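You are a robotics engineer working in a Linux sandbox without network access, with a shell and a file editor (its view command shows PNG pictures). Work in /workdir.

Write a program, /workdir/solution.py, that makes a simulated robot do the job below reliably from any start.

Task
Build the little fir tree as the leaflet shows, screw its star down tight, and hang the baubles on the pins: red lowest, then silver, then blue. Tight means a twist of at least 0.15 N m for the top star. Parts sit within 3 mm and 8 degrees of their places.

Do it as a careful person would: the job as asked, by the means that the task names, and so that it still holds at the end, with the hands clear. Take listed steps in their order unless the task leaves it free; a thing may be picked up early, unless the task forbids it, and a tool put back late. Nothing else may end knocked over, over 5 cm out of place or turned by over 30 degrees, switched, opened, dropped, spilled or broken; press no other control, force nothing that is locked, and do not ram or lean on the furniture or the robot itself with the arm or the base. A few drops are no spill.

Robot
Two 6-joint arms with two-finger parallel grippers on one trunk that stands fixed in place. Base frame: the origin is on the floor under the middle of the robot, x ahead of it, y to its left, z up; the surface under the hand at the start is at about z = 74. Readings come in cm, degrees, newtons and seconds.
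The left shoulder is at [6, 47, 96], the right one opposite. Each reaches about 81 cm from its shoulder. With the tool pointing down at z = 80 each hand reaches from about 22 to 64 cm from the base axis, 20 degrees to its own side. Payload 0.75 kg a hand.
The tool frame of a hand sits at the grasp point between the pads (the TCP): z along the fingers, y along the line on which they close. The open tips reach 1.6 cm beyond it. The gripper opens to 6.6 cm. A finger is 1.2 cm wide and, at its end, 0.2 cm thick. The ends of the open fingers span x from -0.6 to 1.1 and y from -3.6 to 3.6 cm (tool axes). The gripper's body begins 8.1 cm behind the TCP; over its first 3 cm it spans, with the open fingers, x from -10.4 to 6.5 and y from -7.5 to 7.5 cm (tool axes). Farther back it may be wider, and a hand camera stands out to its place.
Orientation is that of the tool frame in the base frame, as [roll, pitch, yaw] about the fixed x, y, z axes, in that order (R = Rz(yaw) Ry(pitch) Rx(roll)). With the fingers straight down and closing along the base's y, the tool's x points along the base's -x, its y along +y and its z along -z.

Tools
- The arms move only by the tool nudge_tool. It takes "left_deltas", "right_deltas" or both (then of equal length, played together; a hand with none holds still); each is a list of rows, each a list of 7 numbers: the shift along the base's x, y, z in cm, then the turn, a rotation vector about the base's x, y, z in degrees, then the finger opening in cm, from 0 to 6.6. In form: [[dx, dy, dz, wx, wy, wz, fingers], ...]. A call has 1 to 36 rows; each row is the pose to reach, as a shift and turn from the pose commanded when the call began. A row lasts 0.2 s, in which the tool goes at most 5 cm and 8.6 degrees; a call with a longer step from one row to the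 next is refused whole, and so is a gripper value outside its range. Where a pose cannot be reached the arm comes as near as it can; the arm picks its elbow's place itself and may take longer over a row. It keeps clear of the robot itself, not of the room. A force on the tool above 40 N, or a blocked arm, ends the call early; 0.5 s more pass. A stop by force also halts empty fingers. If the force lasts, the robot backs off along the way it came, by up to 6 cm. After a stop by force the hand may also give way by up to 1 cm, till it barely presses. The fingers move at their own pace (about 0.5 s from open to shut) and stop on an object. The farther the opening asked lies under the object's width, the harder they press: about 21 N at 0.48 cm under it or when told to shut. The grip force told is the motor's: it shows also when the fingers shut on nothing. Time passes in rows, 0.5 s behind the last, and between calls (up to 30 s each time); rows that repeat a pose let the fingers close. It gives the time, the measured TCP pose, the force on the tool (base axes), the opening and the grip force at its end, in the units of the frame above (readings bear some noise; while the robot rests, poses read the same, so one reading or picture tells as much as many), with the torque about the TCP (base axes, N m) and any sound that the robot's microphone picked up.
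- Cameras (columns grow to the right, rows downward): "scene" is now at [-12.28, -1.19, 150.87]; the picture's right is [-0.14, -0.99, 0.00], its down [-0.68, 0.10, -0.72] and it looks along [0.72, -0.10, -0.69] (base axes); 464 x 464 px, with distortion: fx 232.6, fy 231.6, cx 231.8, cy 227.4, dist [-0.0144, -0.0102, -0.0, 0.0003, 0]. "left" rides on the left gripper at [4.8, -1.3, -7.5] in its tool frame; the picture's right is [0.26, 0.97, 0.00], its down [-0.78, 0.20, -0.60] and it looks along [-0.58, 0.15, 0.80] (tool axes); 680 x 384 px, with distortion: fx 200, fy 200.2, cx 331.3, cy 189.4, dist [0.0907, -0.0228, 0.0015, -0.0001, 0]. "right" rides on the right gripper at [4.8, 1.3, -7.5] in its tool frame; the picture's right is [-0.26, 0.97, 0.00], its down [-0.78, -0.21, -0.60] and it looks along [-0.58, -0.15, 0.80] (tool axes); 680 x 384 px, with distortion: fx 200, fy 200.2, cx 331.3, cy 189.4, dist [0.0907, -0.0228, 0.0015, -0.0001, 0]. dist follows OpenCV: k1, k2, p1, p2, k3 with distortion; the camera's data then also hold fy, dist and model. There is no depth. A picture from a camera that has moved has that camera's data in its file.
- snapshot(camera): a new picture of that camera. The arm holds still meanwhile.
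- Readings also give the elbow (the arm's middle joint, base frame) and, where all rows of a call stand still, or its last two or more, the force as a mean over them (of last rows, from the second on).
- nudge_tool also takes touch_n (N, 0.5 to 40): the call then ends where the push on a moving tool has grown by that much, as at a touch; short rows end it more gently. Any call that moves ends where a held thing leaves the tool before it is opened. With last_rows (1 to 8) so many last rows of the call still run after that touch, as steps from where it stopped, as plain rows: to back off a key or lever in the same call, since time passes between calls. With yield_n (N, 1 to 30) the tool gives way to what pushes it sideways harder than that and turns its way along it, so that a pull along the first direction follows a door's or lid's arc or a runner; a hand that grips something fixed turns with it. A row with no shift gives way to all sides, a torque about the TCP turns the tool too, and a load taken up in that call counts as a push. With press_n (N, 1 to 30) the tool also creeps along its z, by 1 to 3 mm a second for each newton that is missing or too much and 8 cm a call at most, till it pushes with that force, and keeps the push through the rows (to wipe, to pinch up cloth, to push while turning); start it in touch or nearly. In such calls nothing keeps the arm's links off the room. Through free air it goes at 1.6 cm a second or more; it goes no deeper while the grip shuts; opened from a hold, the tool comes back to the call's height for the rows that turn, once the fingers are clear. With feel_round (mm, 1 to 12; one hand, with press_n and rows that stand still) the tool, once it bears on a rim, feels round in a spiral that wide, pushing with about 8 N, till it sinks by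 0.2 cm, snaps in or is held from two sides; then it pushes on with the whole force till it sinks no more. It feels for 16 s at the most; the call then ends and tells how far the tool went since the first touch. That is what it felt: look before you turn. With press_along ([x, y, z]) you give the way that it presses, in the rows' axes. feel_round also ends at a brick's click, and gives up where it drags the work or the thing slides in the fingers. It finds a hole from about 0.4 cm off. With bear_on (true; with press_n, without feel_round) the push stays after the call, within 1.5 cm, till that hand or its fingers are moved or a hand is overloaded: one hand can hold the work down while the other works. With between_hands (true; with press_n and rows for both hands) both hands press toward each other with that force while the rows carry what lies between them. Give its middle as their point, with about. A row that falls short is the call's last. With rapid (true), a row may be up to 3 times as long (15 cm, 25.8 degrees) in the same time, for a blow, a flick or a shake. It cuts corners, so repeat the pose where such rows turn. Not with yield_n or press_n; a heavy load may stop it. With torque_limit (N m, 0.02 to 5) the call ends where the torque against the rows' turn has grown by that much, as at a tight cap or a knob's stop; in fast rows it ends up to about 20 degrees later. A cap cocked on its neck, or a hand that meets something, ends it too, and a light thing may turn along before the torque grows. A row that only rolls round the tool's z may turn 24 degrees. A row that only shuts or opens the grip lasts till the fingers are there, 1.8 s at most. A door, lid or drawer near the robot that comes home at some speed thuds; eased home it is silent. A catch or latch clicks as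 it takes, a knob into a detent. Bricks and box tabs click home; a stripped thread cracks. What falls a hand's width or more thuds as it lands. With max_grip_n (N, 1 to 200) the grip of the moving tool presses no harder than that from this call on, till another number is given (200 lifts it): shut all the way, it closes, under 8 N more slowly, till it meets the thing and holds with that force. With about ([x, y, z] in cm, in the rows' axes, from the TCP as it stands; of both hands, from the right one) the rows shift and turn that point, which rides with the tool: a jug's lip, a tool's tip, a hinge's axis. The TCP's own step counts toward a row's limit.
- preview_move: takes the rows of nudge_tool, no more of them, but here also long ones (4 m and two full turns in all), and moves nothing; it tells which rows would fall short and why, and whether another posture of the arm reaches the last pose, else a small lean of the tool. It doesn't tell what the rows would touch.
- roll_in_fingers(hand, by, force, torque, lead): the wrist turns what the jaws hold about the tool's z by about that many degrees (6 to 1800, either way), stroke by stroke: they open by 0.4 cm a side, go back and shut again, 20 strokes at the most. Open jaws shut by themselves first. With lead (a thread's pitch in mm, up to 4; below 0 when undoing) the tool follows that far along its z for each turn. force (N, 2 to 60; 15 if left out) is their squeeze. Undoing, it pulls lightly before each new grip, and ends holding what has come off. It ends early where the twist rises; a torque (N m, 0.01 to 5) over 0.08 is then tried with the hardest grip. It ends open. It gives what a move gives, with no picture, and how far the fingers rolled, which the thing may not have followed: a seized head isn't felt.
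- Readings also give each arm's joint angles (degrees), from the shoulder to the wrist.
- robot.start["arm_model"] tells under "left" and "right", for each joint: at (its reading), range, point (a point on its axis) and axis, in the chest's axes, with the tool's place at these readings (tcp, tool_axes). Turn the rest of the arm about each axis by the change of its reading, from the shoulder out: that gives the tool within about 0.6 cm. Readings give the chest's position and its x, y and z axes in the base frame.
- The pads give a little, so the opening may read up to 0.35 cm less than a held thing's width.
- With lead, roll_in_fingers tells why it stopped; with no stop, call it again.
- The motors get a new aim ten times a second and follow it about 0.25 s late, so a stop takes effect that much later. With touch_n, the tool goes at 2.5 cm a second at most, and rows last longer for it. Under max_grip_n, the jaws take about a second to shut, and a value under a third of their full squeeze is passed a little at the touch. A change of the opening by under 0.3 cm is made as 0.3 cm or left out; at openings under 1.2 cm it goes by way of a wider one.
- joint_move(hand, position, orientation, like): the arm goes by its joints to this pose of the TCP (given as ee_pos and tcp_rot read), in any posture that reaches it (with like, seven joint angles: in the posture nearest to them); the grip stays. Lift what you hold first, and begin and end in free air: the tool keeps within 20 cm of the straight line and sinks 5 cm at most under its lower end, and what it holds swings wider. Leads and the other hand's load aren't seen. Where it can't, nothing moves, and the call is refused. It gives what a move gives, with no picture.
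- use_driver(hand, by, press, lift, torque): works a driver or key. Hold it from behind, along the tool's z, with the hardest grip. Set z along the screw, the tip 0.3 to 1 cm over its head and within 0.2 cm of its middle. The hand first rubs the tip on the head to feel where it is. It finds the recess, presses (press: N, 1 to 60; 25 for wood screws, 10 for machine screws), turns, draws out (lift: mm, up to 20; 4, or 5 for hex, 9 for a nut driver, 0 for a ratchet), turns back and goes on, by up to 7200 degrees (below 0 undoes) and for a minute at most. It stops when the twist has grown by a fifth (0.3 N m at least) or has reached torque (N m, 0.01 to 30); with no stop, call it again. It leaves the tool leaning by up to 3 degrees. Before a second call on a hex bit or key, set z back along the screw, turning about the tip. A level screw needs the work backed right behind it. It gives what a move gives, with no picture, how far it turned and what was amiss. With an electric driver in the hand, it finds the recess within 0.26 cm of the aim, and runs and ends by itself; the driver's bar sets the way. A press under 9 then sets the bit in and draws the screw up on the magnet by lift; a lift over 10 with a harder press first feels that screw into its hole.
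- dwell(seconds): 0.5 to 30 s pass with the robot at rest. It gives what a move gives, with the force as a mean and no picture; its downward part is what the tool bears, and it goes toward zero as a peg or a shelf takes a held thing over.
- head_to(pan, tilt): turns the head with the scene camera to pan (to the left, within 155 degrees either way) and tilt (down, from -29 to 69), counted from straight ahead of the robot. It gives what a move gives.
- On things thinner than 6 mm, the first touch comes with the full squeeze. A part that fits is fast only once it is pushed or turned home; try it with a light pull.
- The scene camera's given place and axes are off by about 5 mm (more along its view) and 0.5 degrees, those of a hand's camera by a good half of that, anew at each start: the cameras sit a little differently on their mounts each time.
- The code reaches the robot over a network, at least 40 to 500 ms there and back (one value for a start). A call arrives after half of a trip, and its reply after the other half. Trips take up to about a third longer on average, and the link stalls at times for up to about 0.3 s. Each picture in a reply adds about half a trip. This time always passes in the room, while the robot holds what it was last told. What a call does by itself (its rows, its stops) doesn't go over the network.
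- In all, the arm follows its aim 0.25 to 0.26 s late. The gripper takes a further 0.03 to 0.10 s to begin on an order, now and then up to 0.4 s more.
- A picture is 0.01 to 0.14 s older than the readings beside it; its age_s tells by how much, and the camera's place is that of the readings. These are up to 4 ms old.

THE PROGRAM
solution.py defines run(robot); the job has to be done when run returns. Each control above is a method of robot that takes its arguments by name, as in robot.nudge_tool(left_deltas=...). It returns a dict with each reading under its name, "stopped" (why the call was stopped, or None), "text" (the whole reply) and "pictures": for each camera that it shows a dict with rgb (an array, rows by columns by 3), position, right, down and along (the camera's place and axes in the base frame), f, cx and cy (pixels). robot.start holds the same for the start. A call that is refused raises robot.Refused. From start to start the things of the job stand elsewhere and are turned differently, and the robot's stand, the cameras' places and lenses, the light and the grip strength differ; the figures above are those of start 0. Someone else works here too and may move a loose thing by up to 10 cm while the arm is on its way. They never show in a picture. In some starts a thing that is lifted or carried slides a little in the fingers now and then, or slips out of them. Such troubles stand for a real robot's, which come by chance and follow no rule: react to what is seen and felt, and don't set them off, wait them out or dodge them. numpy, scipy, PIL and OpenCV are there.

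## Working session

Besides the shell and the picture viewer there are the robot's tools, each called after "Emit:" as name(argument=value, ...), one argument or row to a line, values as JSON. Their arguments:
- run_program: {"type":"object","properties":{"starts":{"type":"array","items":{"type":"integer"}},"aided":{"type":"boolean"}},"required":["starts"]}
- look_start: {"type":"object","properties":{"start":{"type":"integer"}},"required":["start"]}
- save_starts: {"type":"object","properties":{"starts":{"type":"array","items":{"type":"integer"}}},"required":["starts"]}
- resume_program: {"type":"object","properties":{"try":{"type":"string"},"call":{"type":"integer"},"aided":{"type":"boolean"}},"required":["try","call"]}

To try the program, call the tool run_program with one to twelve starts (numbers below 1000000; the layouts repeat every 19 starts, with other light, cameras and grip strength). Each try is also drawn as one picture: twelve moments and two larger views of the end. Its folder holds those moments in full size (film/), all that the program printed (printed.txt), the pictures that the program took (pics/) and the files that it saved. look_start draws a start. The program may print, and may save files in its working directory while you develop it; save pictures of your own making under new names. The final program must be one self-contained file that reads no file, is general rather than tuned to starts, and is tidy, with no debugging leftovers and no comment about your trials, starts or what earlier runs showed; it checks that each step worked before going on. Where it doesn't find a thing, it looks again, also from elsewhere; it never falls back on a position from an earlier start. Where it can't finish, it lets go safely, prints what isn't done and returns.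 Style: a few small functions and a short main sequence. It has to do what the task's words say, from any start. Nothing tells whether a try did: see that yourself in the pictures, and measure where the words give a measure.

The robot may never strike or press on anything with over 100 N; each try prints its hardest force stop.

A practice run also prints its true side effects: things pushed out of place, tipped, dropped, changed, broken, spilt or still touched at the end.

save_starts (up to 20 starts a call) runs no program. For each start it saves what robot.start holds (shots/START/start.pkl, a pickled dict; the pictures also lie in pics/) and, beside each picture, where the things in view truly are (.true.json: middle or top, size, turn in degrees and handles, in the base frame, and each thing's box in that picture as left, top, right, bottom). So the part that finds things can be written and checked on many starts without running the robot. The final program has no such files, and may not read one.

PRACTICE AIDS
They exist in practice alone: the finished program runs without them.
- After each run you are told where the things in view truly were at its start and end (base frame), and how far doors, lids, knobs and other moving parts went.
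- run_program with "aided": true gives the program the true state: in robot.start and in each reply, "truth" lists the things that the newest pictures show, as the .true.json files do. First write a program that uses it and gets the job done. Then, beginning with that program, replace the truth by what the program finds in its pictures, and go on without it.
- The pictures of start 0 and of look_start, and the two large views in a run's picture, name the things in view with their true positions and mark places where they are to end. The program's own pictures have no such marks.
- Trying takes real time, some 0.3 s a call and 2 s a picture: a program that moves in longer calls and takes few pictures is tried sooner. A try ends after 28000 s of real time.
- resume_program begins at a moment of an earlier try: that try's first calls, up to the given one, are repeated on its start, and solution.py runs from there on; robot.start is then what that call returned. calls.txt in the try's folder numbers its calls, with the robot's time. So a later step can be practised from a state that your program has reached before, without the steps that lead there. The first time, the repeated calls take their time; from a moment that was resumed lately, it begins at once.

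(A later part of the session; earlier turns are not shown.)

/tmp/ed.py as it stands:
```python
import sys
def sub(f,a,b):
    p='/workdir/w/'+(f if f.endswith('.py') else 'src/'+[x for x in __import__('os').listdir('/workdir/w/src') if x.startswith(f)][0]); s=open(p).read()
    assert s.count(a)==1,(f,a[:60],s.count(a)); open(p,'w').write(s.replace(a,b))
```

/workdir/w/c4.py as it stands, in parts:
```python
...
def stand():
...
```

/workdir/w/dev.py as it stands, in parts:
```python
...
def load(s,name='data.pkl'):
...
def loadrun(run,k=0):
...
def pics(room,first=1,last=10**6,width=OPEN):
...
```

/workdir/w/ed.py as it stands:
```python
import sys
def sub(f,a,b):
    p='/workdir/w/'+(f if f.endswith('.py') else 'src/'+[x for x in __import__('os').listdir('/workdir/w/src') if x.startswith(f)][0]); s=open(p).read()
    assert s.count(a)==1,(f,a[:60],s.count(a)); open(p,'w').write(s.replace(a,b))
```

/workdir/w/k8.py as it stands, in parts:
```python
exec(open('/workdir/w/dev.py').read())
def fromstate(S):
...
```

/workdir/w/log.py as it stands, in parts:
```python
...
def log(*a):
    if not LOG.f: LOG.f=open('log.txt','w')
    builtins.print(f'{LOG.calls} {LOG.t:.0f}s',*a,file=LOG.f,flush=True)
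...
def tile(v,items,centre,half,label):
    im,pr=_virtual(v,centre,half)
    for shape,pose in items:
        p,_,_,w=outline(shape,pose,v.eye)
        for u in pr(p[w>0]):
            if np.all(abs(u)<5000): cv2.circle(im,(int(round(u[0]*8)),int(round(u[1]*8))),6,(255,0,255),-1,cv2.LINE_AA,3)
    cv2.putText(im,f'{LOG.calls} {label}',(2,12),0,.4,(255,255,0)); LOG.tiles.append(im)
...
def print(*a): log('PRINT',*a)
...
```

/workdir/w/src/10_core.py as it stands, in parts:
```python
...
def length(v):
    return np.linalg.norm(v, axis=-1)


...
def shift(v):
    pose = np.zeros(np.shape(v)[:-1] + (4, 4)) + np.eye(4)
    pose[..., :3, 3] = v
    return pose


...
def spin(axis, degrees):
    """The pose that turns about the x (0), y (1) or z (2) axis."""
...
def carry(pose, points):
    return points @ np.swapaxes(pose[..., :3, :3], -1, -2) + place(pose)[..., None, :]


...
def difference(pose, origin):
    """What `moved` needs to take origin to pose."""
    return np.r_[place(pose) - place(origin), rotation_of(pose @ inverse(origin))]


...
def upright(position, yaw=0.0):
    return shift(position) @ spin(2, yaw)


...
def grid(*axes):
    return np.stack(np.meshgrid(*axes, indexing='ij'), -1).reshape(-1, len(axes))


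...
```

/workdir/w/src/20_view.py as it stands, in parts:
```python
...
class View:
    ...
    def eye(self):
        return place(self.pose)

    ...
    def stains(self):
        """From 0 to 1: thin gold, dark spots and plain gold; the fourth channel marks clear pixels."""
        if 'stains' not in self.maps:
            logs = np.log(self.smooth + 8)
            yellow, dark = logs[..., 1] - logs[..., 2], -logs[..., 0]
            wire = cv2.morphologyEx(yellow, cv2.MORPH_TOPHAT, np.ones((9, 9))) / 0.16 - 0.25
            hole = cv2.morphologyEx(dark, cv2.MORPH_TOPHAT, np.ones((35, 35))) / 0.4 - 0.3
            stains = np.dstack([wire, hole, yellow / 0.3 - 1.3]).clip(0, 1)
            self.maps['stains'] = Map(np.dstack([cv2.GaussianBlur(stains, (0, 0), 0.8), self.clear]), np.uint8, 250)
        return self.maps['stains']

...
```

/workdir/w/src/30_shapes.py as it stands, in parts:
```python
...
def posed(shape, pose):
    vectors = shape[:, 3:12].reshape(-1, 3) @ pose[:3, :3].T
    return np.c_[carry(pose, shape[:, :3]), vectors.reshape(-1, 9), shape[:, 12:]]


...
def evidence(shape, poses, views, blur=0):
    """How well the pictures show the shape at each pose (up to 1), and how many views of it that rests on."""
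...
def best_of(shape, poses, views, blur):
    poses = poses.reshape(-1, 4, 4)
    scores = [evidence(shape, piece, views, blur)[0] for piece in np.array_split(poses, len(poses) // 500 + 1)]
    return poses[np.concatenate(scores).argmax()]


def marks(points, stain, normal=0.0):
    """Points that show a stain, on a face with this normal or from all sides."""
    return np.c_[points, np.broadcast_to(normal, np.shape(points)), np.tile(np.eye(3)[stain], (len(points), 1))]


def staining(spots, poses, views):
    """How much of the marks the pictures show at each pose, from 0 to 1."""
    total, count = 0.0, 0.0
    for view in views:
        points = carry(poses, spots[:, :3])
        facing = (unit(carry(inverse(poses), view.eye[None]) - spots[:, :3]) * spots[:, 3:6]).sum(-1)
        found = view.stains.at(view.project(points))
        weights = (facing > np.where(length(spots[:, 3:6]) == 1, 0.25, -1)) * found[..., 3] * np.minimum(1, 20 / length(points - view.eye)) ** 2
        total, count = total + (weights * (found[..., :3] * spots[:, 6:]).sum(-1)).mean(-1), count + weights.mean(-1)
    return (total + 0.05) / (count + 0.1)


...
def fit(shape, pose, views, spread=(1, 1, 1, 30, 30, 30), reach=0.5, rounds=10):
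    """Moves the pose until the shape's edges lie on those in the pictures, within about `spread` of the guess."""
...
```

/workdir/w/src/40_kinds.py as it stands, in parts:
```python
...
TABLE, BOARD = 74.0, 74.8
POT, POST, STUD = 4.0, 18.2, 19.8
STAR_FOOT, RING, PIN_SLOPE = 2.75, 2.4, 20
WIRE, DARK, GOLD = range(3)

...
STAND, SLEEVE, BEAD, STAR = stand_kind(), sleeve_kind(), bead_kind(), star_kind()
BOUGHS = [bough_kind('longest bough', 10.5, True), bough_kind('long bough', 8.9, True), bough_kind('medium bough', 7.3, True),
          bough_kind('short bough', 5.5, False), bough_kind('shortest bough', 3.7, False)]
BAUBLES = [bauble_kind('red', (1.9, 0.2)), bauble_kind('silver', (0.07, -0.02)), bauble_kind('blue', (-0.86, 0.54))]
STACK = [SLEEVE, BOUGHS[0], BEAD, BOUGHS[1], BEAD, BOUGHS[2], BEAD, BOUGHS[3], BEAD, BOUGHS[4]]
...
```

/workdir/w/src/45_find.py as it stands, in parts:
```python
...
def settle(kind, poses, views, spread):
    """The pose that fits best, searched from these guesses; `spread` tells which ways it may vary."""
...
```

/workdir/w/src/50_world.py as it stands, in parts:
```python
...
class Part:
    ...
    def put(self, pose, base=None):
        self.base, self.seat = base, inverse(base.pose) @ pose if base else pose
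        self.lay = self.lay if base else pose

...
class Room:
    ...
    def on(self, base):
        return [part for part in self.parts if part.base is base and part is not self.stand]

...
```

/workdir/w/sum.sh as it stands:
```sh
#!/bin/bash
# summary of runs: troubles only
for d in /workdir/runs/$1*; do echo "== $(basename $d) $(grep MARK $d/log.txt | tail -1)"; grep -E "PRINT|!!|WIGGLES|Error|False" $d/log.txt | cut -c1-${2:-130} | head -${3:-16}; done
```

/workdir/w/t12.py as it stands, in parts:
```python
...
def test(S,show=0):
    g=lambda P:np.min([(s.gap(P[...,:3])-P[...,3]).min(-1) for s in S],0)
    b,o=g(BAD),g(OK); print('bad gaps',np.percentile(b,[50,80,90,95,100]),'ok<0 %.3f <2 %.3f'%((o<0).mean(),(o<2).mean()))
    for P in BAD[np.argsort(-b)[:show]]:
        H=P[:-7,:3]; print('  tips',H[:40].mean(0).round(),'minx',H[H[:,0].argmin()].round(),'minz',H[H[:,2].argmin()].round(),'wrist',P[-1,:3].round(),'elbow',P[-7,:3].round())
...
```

View /workdir/w/a.png

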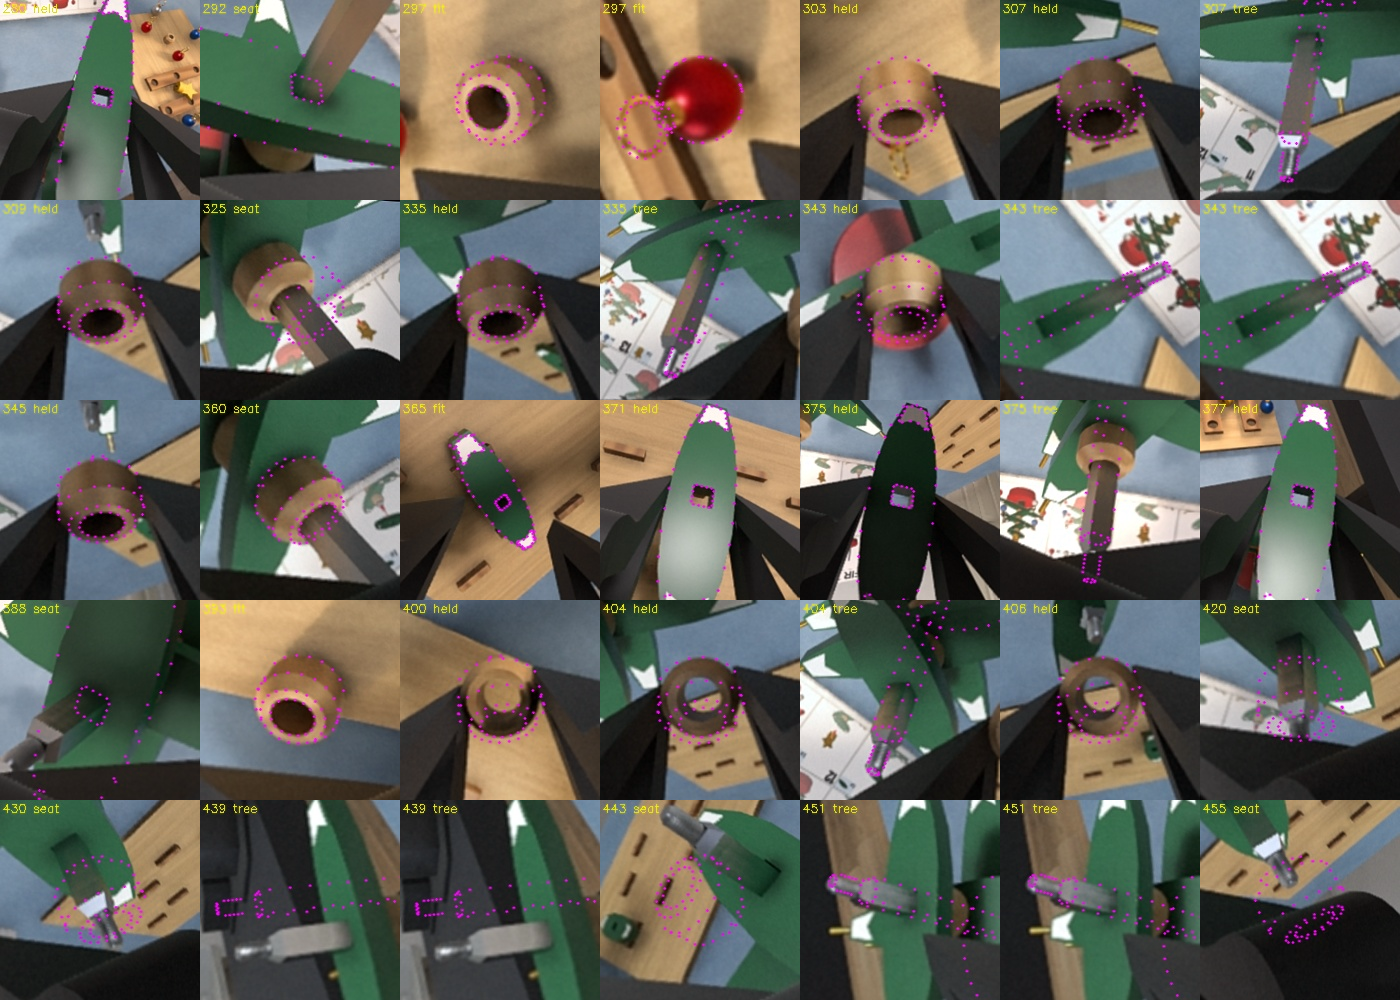

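```bash
cd /workdir; export OMP_NUM_THREADS=1 OPENBLAS_NUM_THREADS=1
cat > w/t10.py <<'E'
exec(open('/workdir/w/dev.py').read())
import re
def cases(run,first=0):
    "(call, room, views) for each look at the tree"
    ST=pickle.load(open(f'/workdir/runs/{run}/states.pkl','rb')); marks=[S['call'] for n,S in ST]; seen=set(); L=open(f'/workdir/runs/{run}/log.txt').read().split('\n')
    for i,l in enumerate(L):
        m=re.match(r'(\d+) \d+s tree (\w+) \[(.*?)\] \[(.*?)\] (\S+)',l)
        if not m or int(m[1])<max(first,marks[0]+1) or re.match(m[1]+r' \d+s tree',L[i+1]): continue
        n=int(m[1]); k=max(j for j,c in enumerate(marks) if c<n); room=loadrun(run,k); found=m[1] in L[i-1].split()[:1] and 'tree' in L[i-1]
        if k==11 and any('let go star' in x for x in L[:i]) and len(ST)>12: room=loadrun(run,12)
        room.stand.put(upright(np.array(m[4].split(),float),float(m[5])))
        V=pics(room,n-(6 if found else 3),n,width=2.5)[-(3 if found else 2):]
        if V: yield n,m[2],m[3],room,V
E
cat > w/t11.py <<'E'
exec(open('/workdir/w/t10.py').read())
def shape2(room):
    stack=sorted((p for p in room.on(room.stand) if p.kind not in BAUBLES),key=lambda p:p.seat[2,3])
    covered=max([POT]+[p.seat[2,3]+p.kind.rise for p in stack])
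    shapes=[STAND.shape[STAND.shape[:,2]>covered]]+[posed(p.kind.shape,p.seat) for p in stack[-2:]]
    for p in stack[:-2]:
        if p.kind in BOUGHS: s=p.kind.shape; shapes.append(posed(s[(np.abs(s[:,0])>p.kind.reach-3.5)&(s[:,2]>-.3)],p.seat))
    return np.concatenate(shapes+[STAND.blob]*(len(stack)<2))
for run in sys.argv[1:]:
    for n,ok,sc,room,V in cases(run,400):
        o=[]
        for f in (tree_shape,shape2):
            sh=f(room); P=room.stand.pose; t=time.time()
            G=shift(grid(*2*[np.linspace(-3,3,16)],[0]))[:,None]@shift((TABLE-P[2,3])*Z)@P@spin(2,np.arange(-90,90,5))
            g=best_of(sh[::2],G,V,3); g=best_of(sh,shift(grid(*3*[np.linspace(-.4,.4,5)]))[:,None]@g@spin(2,np.arange(-6,7,1.5)),V,1)
            g=fit(sh,g,V,(.4,.4,.2,.1,.1,2),reach=.25); o.append(f'| {evidence(sh,g,V)[0]:.2f} {difference(g,P)[[0,1,2,5]].round(1)} {time.time()-t:.0f}s')
        print(run[-2:],n,ok[0],sc,len(V),*o,flush=True)
E
(timeout 500 python w/t11.py 024_start39 024_start48 > /tmp/a.txt 2>&1 &  timeout 500 python w/t11.py 024_start38 024_start42 > /tmp/b.txt 2>&1; wait); cat /tmp/a.txt /tmp/b.txt
```

```text
39 434 T 0.37 0.37 2 | 0.36 [ 0.  0.  0. -0.] 1s | 0.36 [0.  0.  0.  0.3] 2s
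39 443 T 0.32 0.32 2 | 0.22 [ 0.2 -0.2 -0.   1.1] 1s | 0.28 [ 0.2 -0.2 -0.   0.2] 2s
39 465 T 0.3 0.3 2 | 0.20 [-0.7 -0.9  0.1 33.4] 1s | 0.33 [ 0.   0.   0.  -0.3] 2s
39 567 T 0.26 0.26 3 | 0.25 [ 0. -0.  0.  4.] 1s | 0.44 [  2.6   2.6  -0.2 -27.4] 3s
39 572 F 0.14 0.2  2 | 0.16 [-3.  -0.2 -0.1 63.5] 1s | 0.37 [  2.8   2.6  -0.3 -28.3] 2s
39 580 T 0.27 0.29 3 | 0.26 [  1.1  -2.6  -0.3 -35. ] 1s | 0.46 [-0.1 -0.1  0.   1.3] 3s
39 599 T 0.27 0.27 3 | 0.26 [-0.  -0.  -0.  -1.4] 1s | 0.38 [0.4 0.2 0.2 4.8] 3s
39 640 F 0.21 0.21 2 | 0.31 [ 0.1  0.  -0.2 -4.7] 1s | 0.34 [ 0.2  0.1 -0.2 -1.8] 2s
39 648 T 0.32 0.31 3 | 0.31 [-0.  -0.  -0.  -0.7] 1s | 0.42 [0.2 0.  0.1 7.8] 3s
39 666 T 0.34 0.34 3 | 0.29 [ 0.4  0.2 -0.  16.4] 1s | 0.43 [-0.   0.1  0.1  8.6] 3s
39 744 F 0.2 0.2 2 | 0.28 [ 0.   0.  -0.2 -5.1] 1s | 0.31 [-0.  -0.  -0.2 -1.8] 2s
39 752 T 0.28 0.28 3 | 0.30 [ -1.2  -1.   -0.1 -30. ] 1s | 0.36 [ -1.3  -0.9   0.  -43.8] 3s
39 768 T 0.31 0.31 3 | 0.23 [-2.7 -1.4  0.1 76. ] 1s | 0.46 [ 0.   0.  -0.   3.8] 3s
39 869 F 0.19 0.19 2 | 0.18 [-0.2 -0.   0.1 -4.7] 1s | 0.23 [-0.1  0.  -0.3  1.3] 2s
39 877 F 0.23 0.23 3 | 0.24 [ 2.5  1.   0.3 54. ] 1s | 0.37 [-0.2  0.1 -0.  12.9] 3s
39 881 T 0.16 0.23 2 | 0.26 [-0.   0.  -0.  -2.3] 1s | 0.23 [ 0.  -0.  -0.  -0.2] 2s
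39 897 T 0.34 0.34 3 | 0.33 [0.  0.  0.  4.5] 1s | 0.35 [0.  0.1 0.  8.6] 3s
48 404 T 0.31 0.31 2 | 0.31 [ 0.  -0.   0.  -0.1] 1s | 0.37 [-0.  -0.   0.   3.1] 2s
48 439 F 0.18 0.21 3 | 0.36 [ 1.  -2.7 -0.1 10.1] 2s | 0.44 [ 1.  -2.8 -0.1 10.3] 3s
48 451 T 0.3 0.3 3 | 0.34 [-0. -0.  0.  0.] 2s | 0.43 [-0.  -0.   0.   0.1] 3s
38 423 T 0.45 0.45 2 | 0.45 [ 0. -0.  0.  0.] 1s | 0.43 [-0.  -0.  -0.   0.1] 2s
38 467 T 0.35 0.35 2 | 0.34 [-0.   0.  -0.  -0.3] 1s | 0.36 [-0.  0.  0. -0.] 2s
38 477 T 0.27 0.27 2 | 0.12 [ -1.2  -2.8  -0.2 -77. ] 1s | 0.28 [-0.1  0.2 -0.5  0.4] 2s
38 489 T 0.26 0.26 2 | 0.27 [-0.   0.  -0.  -0.8] 1s | 0.37 [ 0.   0.   0.  -0.1] 2s
38 575 T 0.25 0.25 3 | 0.22 [ 2.3 -1.9  0.1 -9. ] 1s | 0.49 [  0.    0.1   0.1 -10.7] 3s
38 580 F 0.15 0.15 2 | 0.28 [ -0.1  -0.1   0.1 -15.6] 1s | 0.35 [ -0.1  -0.1   0.  -10.8] 2s
38 589 F 0.2 0.2 3 | 0.32 [ 1.6  1.  -0.1 47.1] 1s | 0.44 [ 1.8  1.  -0.1 52.2] 3s
38 593 F 0.09 0.2  2 | 0.19 [ 3.1 -2.2  0.2 45.6] 1s | 0.34 [  2.8  -0.4  -0.1 -10.3] 2s
38 601 F 0.22 0.22 3 | 0.30 [ -1.7  -3.3   0.4 -76.5] 1s | 0.23 [  3.5   1.9  -0.2 -61.8] 3s
38 605 F 0.12 0.18 2 | 0.29 [  2.6  -0.4  -0.  -16.1] 1s | 0.31 [  2.6  -0.4  -0.2 -11.2] 2s
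38 613 T 0.31 0.32 3 | 0.29 [-0.   0.  -0.   8.5] 1s | 0.19 [ -2.1  -1.8   0.2 -70.3] 3s
42 432 T 0.39 0.39 2 | 0.36 [-0.   0.   0.   0.5] 1s | 0.33 [ 0.   0.   0.  -0.5] 2s
42 441 T 0.34 0.34 2 | 0.14 [  2.4  -2.8   0.  -41.1] 1s | 0.35 [-0.   0.1 -0.1 -0.5] 2s
42 455 T 0.3 0.3 2 | 0.19 [  0.4   0.7  -0.  -18.5] 1s | 0.35 [-0.   0.   0.  -1.3] 2s
42 543 T 0.35 0.35 3 | 0.34 [ 0.   0.  -0.   0.7] 1s | 0.52 [0.  0.1 0.  2.5] 3s
42 585 T 0.29 0.29 2 | 0.29 [-0.   0.  -0.  -0.2] 1s | 0.41 [-0.   0.  -0.   0.9] 2s
42 603 T 0.26 0.26 3 | 0.26 [ 0.   0.  -0.   0.8] 1s | 0.49 [ 0.  -0.   0.  -0.1] 3s
42 644 F 0.2  0.16 2 | 0.18 [ -0.4  -1.4   0.1 -16. ] 1s | 0.30 [ 0.  -0.1  0.   0.6] 2s
42 652 T 0.32 0.32 3 | 0.30 [-0.1 -0.   0.   2.1] 1s | 0.46 [ 0.  -0.1  0.   8.2] 3s
42 669 T 0.36 0.36 3 | 0.26 [-2.8 -2.6 -0.  10. ] 1s | 0.48 [0.  0.  0.  0.9] 3s
42 673 T 0.29 0.29 2 | 0.29 [ 0.   0.  -0.  -0.9] 1s | 0.35 [-0.   0.  -0.   1.1] 2s
42 691 T 0.27 0.27 3 | 0.26 [ 0.   0.  -0.   1.1] 1s | 0.33 [-0.  -0.2  0.3 20.6] 2s
42 715 T 0.34 0.34 3 | 0.23 [  2.1   2.6   0.5 -49.5] 1s | 0.43 [ 0.  -0.1  0.   3.2] 2s
42 747 T 0.26 0.26 2 | 0.26 [-0.1 -0.  -0.  -1.1] 1s | 0.27 [-0.2 -0.  -0.1  1.5] 2s
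42 764 T 0.34 0.34 3 | 0.26 [  3.   -1.    0.1 -69.5] 1s | 0.46 [0.  0.1 0.1 0.3] 2s
42 848 F 0.17 0.18 2 | 0.20 [-2.9 -1.6  0.1 20.4] 1s | 0.26 [ 0.2 -0.5  0.2  1.9] 2s
42 856 T 0.25 0.25 3 | 0.26 [-0.  -0.  -0.  -0.4] 1s | 0.33 [-0.4  0.1  0.1 11.5] 2s
42 872 T 0.35 0.35 3 | 0.35 [ 0.   0.  -0.  -1.4] 1s | 0.43 [0.  0.  0.  2.3] 2s
```

```bash
cd /workdir; export OMP_NUM_THREADS=1 OPENBLAS_NUM_THREADS=1; python - <<'E'
exec(open('w/ed.py').read())
sub('20','''From 0 to 1: thin gold, dark spots and plain gold; the fourth channel marks clear pixels.''','''From 0 to 1: thin gold, dark spots, plain gold and green; the fifth channel marks clear pixels.''')
sub('20','''            stains = np.dstack([wire, hole, yellow / 0.3 - 1.3]).clip(0, 1)''','''            green = np.minimum(yellow, logs[..., 1] + dark) / 0.1 - 0.2
            stains = np.dstack([wire, hole, yellow / 0.3 - 1.3, green]).clip(0, 1)''')
sub('30','np.tile(np.eye(3)[stain]','np.tile(np.eye(4)[stain]')
sub('30','''* found[..., 3] * np.minimum(1, 20 / length(points - view.eye)) ** 2
        total, count = total + (weights * (found[..., :3] * spots''','''* found[..., 4] * np.minimum(1, 20 / length(points - view.eye)) ** 2
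        total, count = total + (weights * (found[..., :4] * spots''')
sub('40','WIRE, DARK, GOLD = range(3)','WIRE, DARK, GOLD, GREEN = range(4)')
E
cat > w/t12.py <<'E'
exec(open('/workdir/w/t10.py').read())
from dataclasses import replace
def tree_kind(room):
    stack=sorted((p for p in room.on(room.stand) if p.kind in STACK),key=lambda p:p.seat[2,3])
    covered=max([POT]+[p.seat[2,3]+p.kind.rise for p in room.on(room.stand)])
    shapes=[STAND.shape[STAND.shape[:,2]>covered]]+[posed(p.kind.shape,p.seat) for p in stack[-2:]]+[STAND.blob]*(len(stack)<4)
    shapes+=[posed(p.kind.shape,p.seat) for p in room.on(room.stand) if p.kind is STAR and STARTOO]
    green=[]
    for p in stack:
        if p.kind in BOUGHS:
            s=p.kind.shape; green.append(marks(carry(p.seat,grid(np.array([-.7,-.55,-.4,.4,.55,.7])*p.kind.reach,[-.9,.9],[.4])),GREEN))
            if p not in stack[-2:]: shapes.append(posed(s[(np.abs(s[:,0])>p.kind.reach-3.5)&(s[:,2]>-.3)],p.seat))
    return replace(STAND,shape=np.concatenate(shapes),marks=np.concatenate(green) if green else None)
def locate(K,P,V,green):
    G=(shift(grid(*2*[np.linspace(-3.2,3.2,17)],[0]))[:,None]@shift((TABLE-P[2,3])*Z)@P@spin(2,np.arange(-90,90,6))).reshape(-1,4,4)
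    if green:
        G=G[np.argsort(-staining(K.marks,G,V))[:800]]
        return settle(K,G,V,(.4,.4,.2,.1,.1,4))
    K=replace(K,marks=None); sc=np.concatenate([evidence(K.shape[::2],g,V,3)[0] for g in np.array_split(G,20)])
    return settle(K,G[np.argsort(-sc)[:200]],V,(.4,.4,.2,.1,.1,4))
for run in sys.argv[1:]:
    for n,ok,sc,room,V in cases(run,400):
        o=[]; P=room.stand.pose
        for STARTOO,green in ((0,0),(0,1),(1,1)):
            K=tree_kind(room); t=time.time(); g=locate(K,P,V,green)
            o.append(f'| {evidence(K.shape,g,V)[0]:.2f} {staining(K.marks,g,V):.2f} {difference(g,P)[[0,1,2,5]].round(1)} {time.time()-t:.0f}s')
        print(run[-2:],n,ok[0],len(V),*o,flush=True)
E
(timeout 500 python w/t12.py 024_start39 024_start48 > /tmp/a.txt 2>&1 &  timeout 500 python w/t12.py 024_start38 024_start42 > /tmp/b.txt 2>&1; wait); cat /tmp/a.txt /tmp/b.txt | tr -s ' '
```

```text
39 434 T 2 | 0.36 0.90 [0. 0. 0. 0.3] 2s | 0.36 0.90 [-0. 0. 0. 0.3] 1s | 0.36 0.90 [-0. 0. 0. 0.3] 1s
39 443 T 2 | 0.28 0.81 [ 0.2 -0.2 0. 0.3] 2s | 0.28 0.81 [ 0.2 -0.1 -0. 0.6] 1s | 0.28 0.81 [ 0.2 -0.1 -0. 0.3] 1s
39 465 T 2 | 0.31 0.81 [-0. 0. 0. -0.3] 1s | 0.32 0.81 [ 0. 0. 0. -0.3] 1s | 0.29 0.81 [ 0. 0. 0. -0.3] 1s
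39 567 T 3 | 0.43 0.83 [ 2.6 2.6 -0.2 -27.4] 2s | 0.43 0.83 [ 2.6 2.6 -0.2 -27.4] 1s | 0.40 0.83 [ 2.6 2.6 -0.2 -27.4] 1s
39 572 F 2 | 0.33 0.89 [ 2.8 2.6 -0.3 -28.3] 1s | 0.33 0.89 [ 2.6 2.6 -0.2 -27.5] 1s | 0.31 0.89 [ 2.7 2.6 -0.3 -28.4] 1s
39 580 T 3 | 0.43 0.76 [-0.1 -0.1 0. 1.4] 2s | 0.42 0.76 [-0.1 -0.1 0. 1.3] 1s | 0.41 0.76 [-0.1 -0.1 0. 1.3] 1s
39 599 T 3 | 0.36 0.89 [0.4 0.1 0.2 4.9] 2s | 0.37 0.89 [0.4 0.2 0.2 4.8] 1s | 0.34 0.89 [0.3 0.2 0.2 4.8] 1s
39 640 F 2 | 0.31 0.77 [ 0.1 0.1 -0.2 -1.1] 1s | 0.31 0.77 [ 0.1 0.1 -0.2 -1.3] 1s | 0.30 0.77 [ 0.1 0.1 -0.2 -1.7] 1s
39 648 T 3 | 0.39 0.78 [0.1 0.1 0.1 8.3] 2s | 0.39 0.78 [0.1 0.1 0.1 8.3] 1s | 0.37 0.77 [0.1 0. 0.1 7.9] 1s
39 666 T 3 | 0.39 0.80 [-0. 0.1 0.1 8.6] 2s | 0.39 0.80 [-0.1 0.1 0.1 8.6] 1s | 0.38 0.80 [-0. 0.1 0.1 8.6] 1s
39 744 F 2 | 0.26 0.74 [-0. 0. -0.2 -2.1] 1s | 0.26 0.74 [-0. 0. -0.2 -2. ] 1s | 0.26 0.74 [-0. 0. -0.2 -1.8] 1s
39 752 T 3 | 0.38 0.82 [ -1.3 -1. 0. -43.2] 2s | 0.38 0.82 [ -1.3 -0.9 0. -43.8] 1s | 0.33 0.82 [ -1.3 -1. 0. -43.3] 1s
39 768 T 3 | 0.41 0.85 [0. 0.1 0. 3.3] 2s | 0.41 0.85 [ 0. -0. 0. 3.8] 1s | 0.42 0.85 [ 0. 0. -0. 3.8] 1s
39 869 F 2 | 0.25 0.70 [-0.1 0.1 -0.2 1. ] 1s | 0.25 0.70 [-0.1 0.1 -0.2 0.9] 1s | 0.20 0.70 [ 0. 0.2 -0.2 0.2] 1s
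39 877 F 3 | 0.36 0.82 [-0.2 0.1 -0. 12.8] 2s | 0.37 0.82 [-0.3 0.1 -0. 12.8] 1s | 0.33 0.82 [-0.3 0.1 -0. 12.8] 1s
39 881 T 2 | 0.23 0.72 [ 0. -0. 0. -0.6] 1s | 0.23 0.72 [ 0. -0. 0. -0.6] 1s | 0.21 0.73 [ 0. -0. -0. 1.] 1s
39 897 T 3 | 0.36 0.78 [0. 0. 0. 9.3] 2s | 0.36 0.78 [0. 0. 0.1 9.4] 1s | 0.31 0.79 [0. 0. 0. 7.8] 1s
48 404 T 2 | 0.37 0.92 [-0. -0. -0. 2.2] 2s | 0.38 0.92 [-0. -0. -0. 2.9] 1s | 0.38 0.92 [ 0. -0. 0. 2.9] 1s
48 439 F 3 | 0.44 0.95 [ 1.1 -2.8 -0.1 10.3] 2s | 0.44 0.95 [ 1. -2.7 -0.1 10.3] 1s | 0.44 0.95 [ 1. -2.8 -0.1 10.3] 1s
48 451 T 3 | 0.43 0.91 [-0. 0. 0. 0.1] 2s | 0.43 0.91 [ 0. -0. 0. 0.1] 1s | 0.43 0.91 [-0. -0. 0. 0.1] 1s
38 423 T 2 | 0.43 0.84 [ 0. -0. 0. 0.1] 2s | 0.43 0.84 [-0. -0. 0. 0.1] 1s | 0.43 0.84 [ 0. -0. 0. 0.1] 1s
38 467 T 2 | 0.36 0.88 [-0. 0. 0. 0.] 2s | 0.36 0.88 [-0. 0. 0. 0.] 1s | 0.36 0.88 [-0. 0. 0. 0.] 1s
38 477 T 2 | 0.29 0.72 [-0.1 0.2 -0.6 0.3] 2s | 0.28 0.72 [-0.1 0.2 -0.5 0.3] 1s | 0.28 0.71 [-0. 0.3 -0.5 0.5] 1s
38 489 T 2 | 0.33 0.85 [ 0. 0. -0. -0.1] 1s | 0.33 0.85 [ 0. 0. -0. -0.2] 1s | 0.32 0.85 [ 0. 0. 0. -0.1] 1s
38 575 T 3 | 0.47 0.89 [ 0. 0.1 0.1 -10.7] 2s | 0.46 0.89 [ 0. 0. 0.1 -10.8] 1s | 0.44 0.89 [ 0. 0.1 0.1 -10.7] 1s
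38 580 F 2 | 0.28 0.83 [ -0.1 -0.1 0.1 -11.1] 1s | 0.28 0.83 [ -0.2 -0. 0.1 -11.4] 1s | 0.30 0.83 [ -0.1 -0.1 0.1 -11.1] 1s
38 589 F 3 | 0.42 0.85 [ 1.7 1.1 -0. 52.2] 2s | 0.43 0.85 [ 1.8 1. -0. 52.2] 1s | 0.39 0.86 [ 1.8 1. -0.1 52.2] 1s
38 593 F 2 | 0.27 0.83 [ 2.7 -0.4 0. -10.8] 1s | 0.27 0.84 [ 2.8 -0.4 0. -10.2] 1s | 0.30 0.82 [ 2.7 -0.5 -0.1 -10.7] 1s
38 601 F 3 | 0.20 0.74 [ 3.4 1.7 -0.1 -60.9] 2s | 0.46 0.84 [ 3.9 1.4 -0. -65.4] 1s | 0.45 0.84 [ 3.9 1.3 -0. -65.4] 1s
38 605 F 2 | 0.27 0.86 [ 2.7 -0.4 -0. -10.1] 1s | 0.26 0.87 [ 2.6 -0.4 -0. -10.5] 1s | 0.27 0.88 [ 2.7 -0.4 -0.1 -10.5] 1s
38 613 T 3 | 0.19 0.28 [ -2.2 -1.9 0.2 -71.2] 2s | 0.14 0.52 [-1.2 3.5 0.2 56.4] 1s | 0.12 0.52 [-1.3 3.6 0.2 54.7] 1s
42 432 T 2 | 0.33 0.96 [-0. 0. -0. -0.6] 2s | 0.33 0.96 [-0. 0. 0. -0.6] 1s | 0.33 0.96 [-0. 0. 0. -0.6] 1s
42 441 T 2 | 0.35 0.85 [-0. 0.1 -0.1 -0.5] 2s | 0.35 0.85 [-0. 0.1 -0.1 -0.5] 1s | 0.35 0.85 [-0. 0.1 -0.1 -0.5] 1s
42 455 T 2 | 0.33 0.83 [-0. 0. 0. -1.2] 1s | 0.33 0.83 [-0. 0. 0. -1.2] 1s | 0.30 0.83 [-0.1 0. 0. -1.1] 1s
42 543 T 3 | 0.46 0.89 [0.1 0. 0. 2.4] 2s | 0.46 0.89 [0. 0. 0. 2.4] 1s | 0.45 0.89 [0. 0.1 0. 2.5] 1s
42 585 T 2 | 0.27 0.77 [-0. 0. -0. 0.2] 1s | 0.27 0.77 [-0. 0. -0. 0.2] 1s | 0.34 0.78 [-0. 0. -0. -0.] 1s
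42 603 T 3 | 0.43 0.89 [-0. -0. 0. -0.1] 2s | 0.43 0.89 [-0. -0. 0. -0.1] 1s | 0.43 0.89 [ 0. -0. 0. -0.1] 1s
42 644 F 2 | 0.28 0.74 [ 0. -0.1 0. 0.6] 1s | 0.28 0.74 [ 0. -0.1 0. 0.6] 1s | 0.26 0.74 [ 0. -0.2 0. 0.6] 1s
42 652 T 3 | 0.48 0.92 [ 0. -0.1 0. 8.2] 2s | 0.48 0.92 [ 0. -0.1 0. 8.2] 1s | 0.42 0.92 [ 0. -0.1 0. 8.2] 1s
42 669 T 3 | 0.48 0.86 [0. 0. 0. 0.9] 2s | 0.48 0.86 [-0. 0. 0. 1.] 1s | 0.45 0.86 [0. 0. 0. 0.9] 1s
42 673 T 2 | 0.31 0.75 [-0. 0. 0. 1.4] 1s | 0.31 0.75 [-0. 0. 0. 1.1] 1s | 0.30 0.74 [ 0. 0.1 -0. 1.1] 1s
42 691 T 3 | 0.38 0.90 [ 0. -0.2 0.3 20.7] 2s | 0.38 0.90 [-0. -0.3 0.3 20.6] 1s | 0.30 0.90 [-0. -0.3 0.3 20.7] 1s
42 715 T 3 | 0.44 0.80 [ 0. -0. 0. 3.3] 2s | 0.45 0.80 [ 0. -0. 0. 3.2] 1s | 0.41 0.80 [ 0. -0.1 0. 3.2] 1s
42 747 T 2 | 0.30 0.87 [-0. 0. -0.1 1.5] 1s | 0.30 0.87 [-0. 0.1 -0.1 1.5] 1s | 0.25 0.87 [-0.1 -0. -0.1 1.3] 1s
42 764 T 3 | 0.45 0.88 [0. 0.1 0.1 0.3] 2s | 0.45 0.88 [0. 0.1 0.1 0.3] 1s | 0.42 0.88 [0. 0.1 0.1 0.4] 1s
42 848 F 2 | 0.25 0.73 [-0.1 -0. 0.1 0.6] 1s | 0.25 0.73 [-0.1 0. 0.1 0.7] 1s | 0.20 0.74 [-0.1 0. 0.1 0.8] 1s
42 856 T 3 | 0.35 0.82 [-0.4 0.1 0.1 11.5] 2s | 0.35 0.82 [-0.4 0.1 0.1 11.5] 1s | 0.30 0.82 [-0.4 0.2 0.1 11.5] 1s
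42 872 T 3 | 0.43 0.86 [0. 0. 0. 2.3] 2s | 0.43 0.86 [0. 0. 0. 2.3] 1s | 0.39 0.86 [0. 0. 0. 2.3] 1s
```

```bash
cd /workdir; export OMP_NUM_THREADS=1 OPENBLAS_NUM_THREADS=1; awk '$1>=198 && $1<=240' runs/024_start44/log.txt | cut -c1-130; echo; awk '$1>=208 && $1<=250' runs/024_start38/log.txt | cut -c1-130; echo;  awk '$1>=795 && $1<=835' runs/024_start39/log.txt | cut -c1-130; cat runs/024*/log.txt | grep " height " | grep -v star | awk '{print $5}' | sort -n | tr '\n' ' '
```

```text
198 447s height -0.05 0.68 [  0.04  -0.    -0.05  -0.19   0.15 -58.32]
198 447s MARK 5 stack bead cpu 68
203 461s refit long bough False 0.08 [60.71 38.92 75.08] [0. 0. 0. 0. 0. 0.]
211 476s found 18 [('long bough', [68.5, 37.7, 74.4])]
211 476s PRINT the long bough is not where it was
215 484s refit long bough True 0.63 [68.46 37.75 74.41] [-0.03  0.06  0.06 -0.35 -0.76 -0.03]
219 498s refit long bough True 0.69 [68.43 37.71 74.38] [-0.03 -0.04 -0.04  0.    0.35 -0.15]
223 507s refit short bough True 0.71 [50.37 33.67 76.06] [ 0.01  0.04 -0.    0.72  0.27 -0.02]
223 507s plan short bough left cost 0.67 pitch 73
228 522s closed short bough left 2.88 [ 0.13 -0.09 -0.01]
230 524s held short bough 1 0.62 [ 0.12 -0.02 -0.02 -0.27 -0.07  0.33]
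230 524s way cost 0.05
232 529s held short bough 1 0.67 [-0.02  0.03 -0.03  0.16  0.1   0.17]
234 532s let go short bough left lag [-0.08 -0.01 -0.09] f [-1.  -0.3  1. ] 
236 536s PRINT there was no room to pick the long bough up
240 544s refit long bough True 0.68 [68.43 37.76 74.4 ] [-0.    0.04  0.02  0.31  0.75  0.32]

208 430s height 0.03 0.66 [ -0.05   0.06   0.03  -0.73   0.38 173.36]
208 430s MARK 5 stack bead cpu 73
213 443s refit long bough True 0.69 [56.97 25.42 76.03] [-0.    0.05  0.09 -0.07  0.16  0.18]
217 456s refit long bough True 0.68 [56.98 25.42 76.03] [ 0.01  0.   -0.    0.02  0.29  0.02]
217 456s plan long bough left cost 0.51 pitch 85
221 465s closed long bough left 2.98 [-0.07 -0.14 -0.03]
223 466s held long bough 1 0.49 [-0.05  0.01 -0.21 -0.11  1.31  0.46]
223 466s way cost 0.04
225 471s held long bough 1 0.52 [-0.17  0.01  0.21 -0.21 -0.96  0.47]
227 474s let go long bough left lag [ 0.09 -0.01  0.02] f [-0.4  0.   1.6] 
229 477s PRINT there was no room to pick the long bough up
233 482s refit long bough True 0.67 [42.45 48.2  74.48] [  0.07   0.22  -1.   -27.16  -3.65  -2.43]
233 482s plan long bough left cost 1.23 pitch 85
237 490s closed long bough left 2.91 [ 0.07 -0.06  0.03]
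239 491s held long bough 1 0.51 [ 0.15  0.01 -0.01  0.08  0.44 -0.1 ]
239 491s way cost 0.42
243 499s held long bough 2 0.58 [-0.06 -0.01  0.08 -0.08 -0.39  0.13]
243 499s tree True [0.41 0.41] [30.92 -0.13 73.98] -30.8 [-0.05 -0.08 -0.05 -0.31]
243 499s way cost 0.40
245 506s held long bough 1 0.48 [ 0.01  0.01 -0.09  0.1   0.41 -0.12]

795 1698s let go silver bauble right lag [ 0.07 -0.01  0.1 ] f [ 3.4  3.1 -1. ] [ 0.77  0.05 -0.17]
801 1708s bough True 0.59 [-0.2  -0.07  0.01  0.    0.    1.56]
801 1708s hangs True 0.54 [-0.08 -0.09 -0.38]
801 1708s MARK 17 decorate silver bauble cpu 163
801 1708s plan blue bauble right cost 0.67 pitch 84
805 1717s refit blue bauble True 0.59 [ 37.32 -37.02  76.12] [  -0.04   -0.07   -0.07 -150.95    6.93  -33.29]
805 1717s plan blue bauble right cost 0.78 pitch 51
811 1728s PRINT the right hand missed the blue bauble
811 1728s plan blue bauble right cost 0.92 pitch 60
815 1735s refit blue bauble False 0.00 [ 37.32 -37.02  76.12] [0. 0. 0. 0. 0. 0.]
823 1749s found 18 [('blue bauble', [39.3, -38.7, 76.2])]
823 1749s PRINT the blue bauble is not where it was
823 1749s plan blue bauble right cost 1.09 pitch 74
827 1756s refit blue bauble True 0.60 [ 39.27 -38.7   76.21] [-0.   -0.03  0.02  0.62  0.59  0.07]
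827 1756s plan blue bauble right cost 0.88 pitch 78
831 1764s closed blue bauble right 2.44 [ 0.12 -0.    0.13]
833 1766s held blue bauble 1 0.51 [ 0.01 -0.   -0.01  0.18  1.08  1.38]
833 1766s way cost 0.00
0.18 0.20 0.23 0.26 0.31 0.40 0.42 0.42 0.43 0.44 0.47 0.50 0.50 0.51 0.51 0.52 0.52 0.53 0.53 0.53 0.54 0.54 0.54 0.54 0.57 0.57 0.57 0.57 0.58 0.60 0.61 0.61 0.61 0.61 0.62 0.63 0.63 0.64 0.64 0.64 0.64 0.64 0.65 0.65 0.66 0.66 0.67 0.67 0.67 0.67 0.67 0.67 0.68 0.69 0.70 0.71 
```

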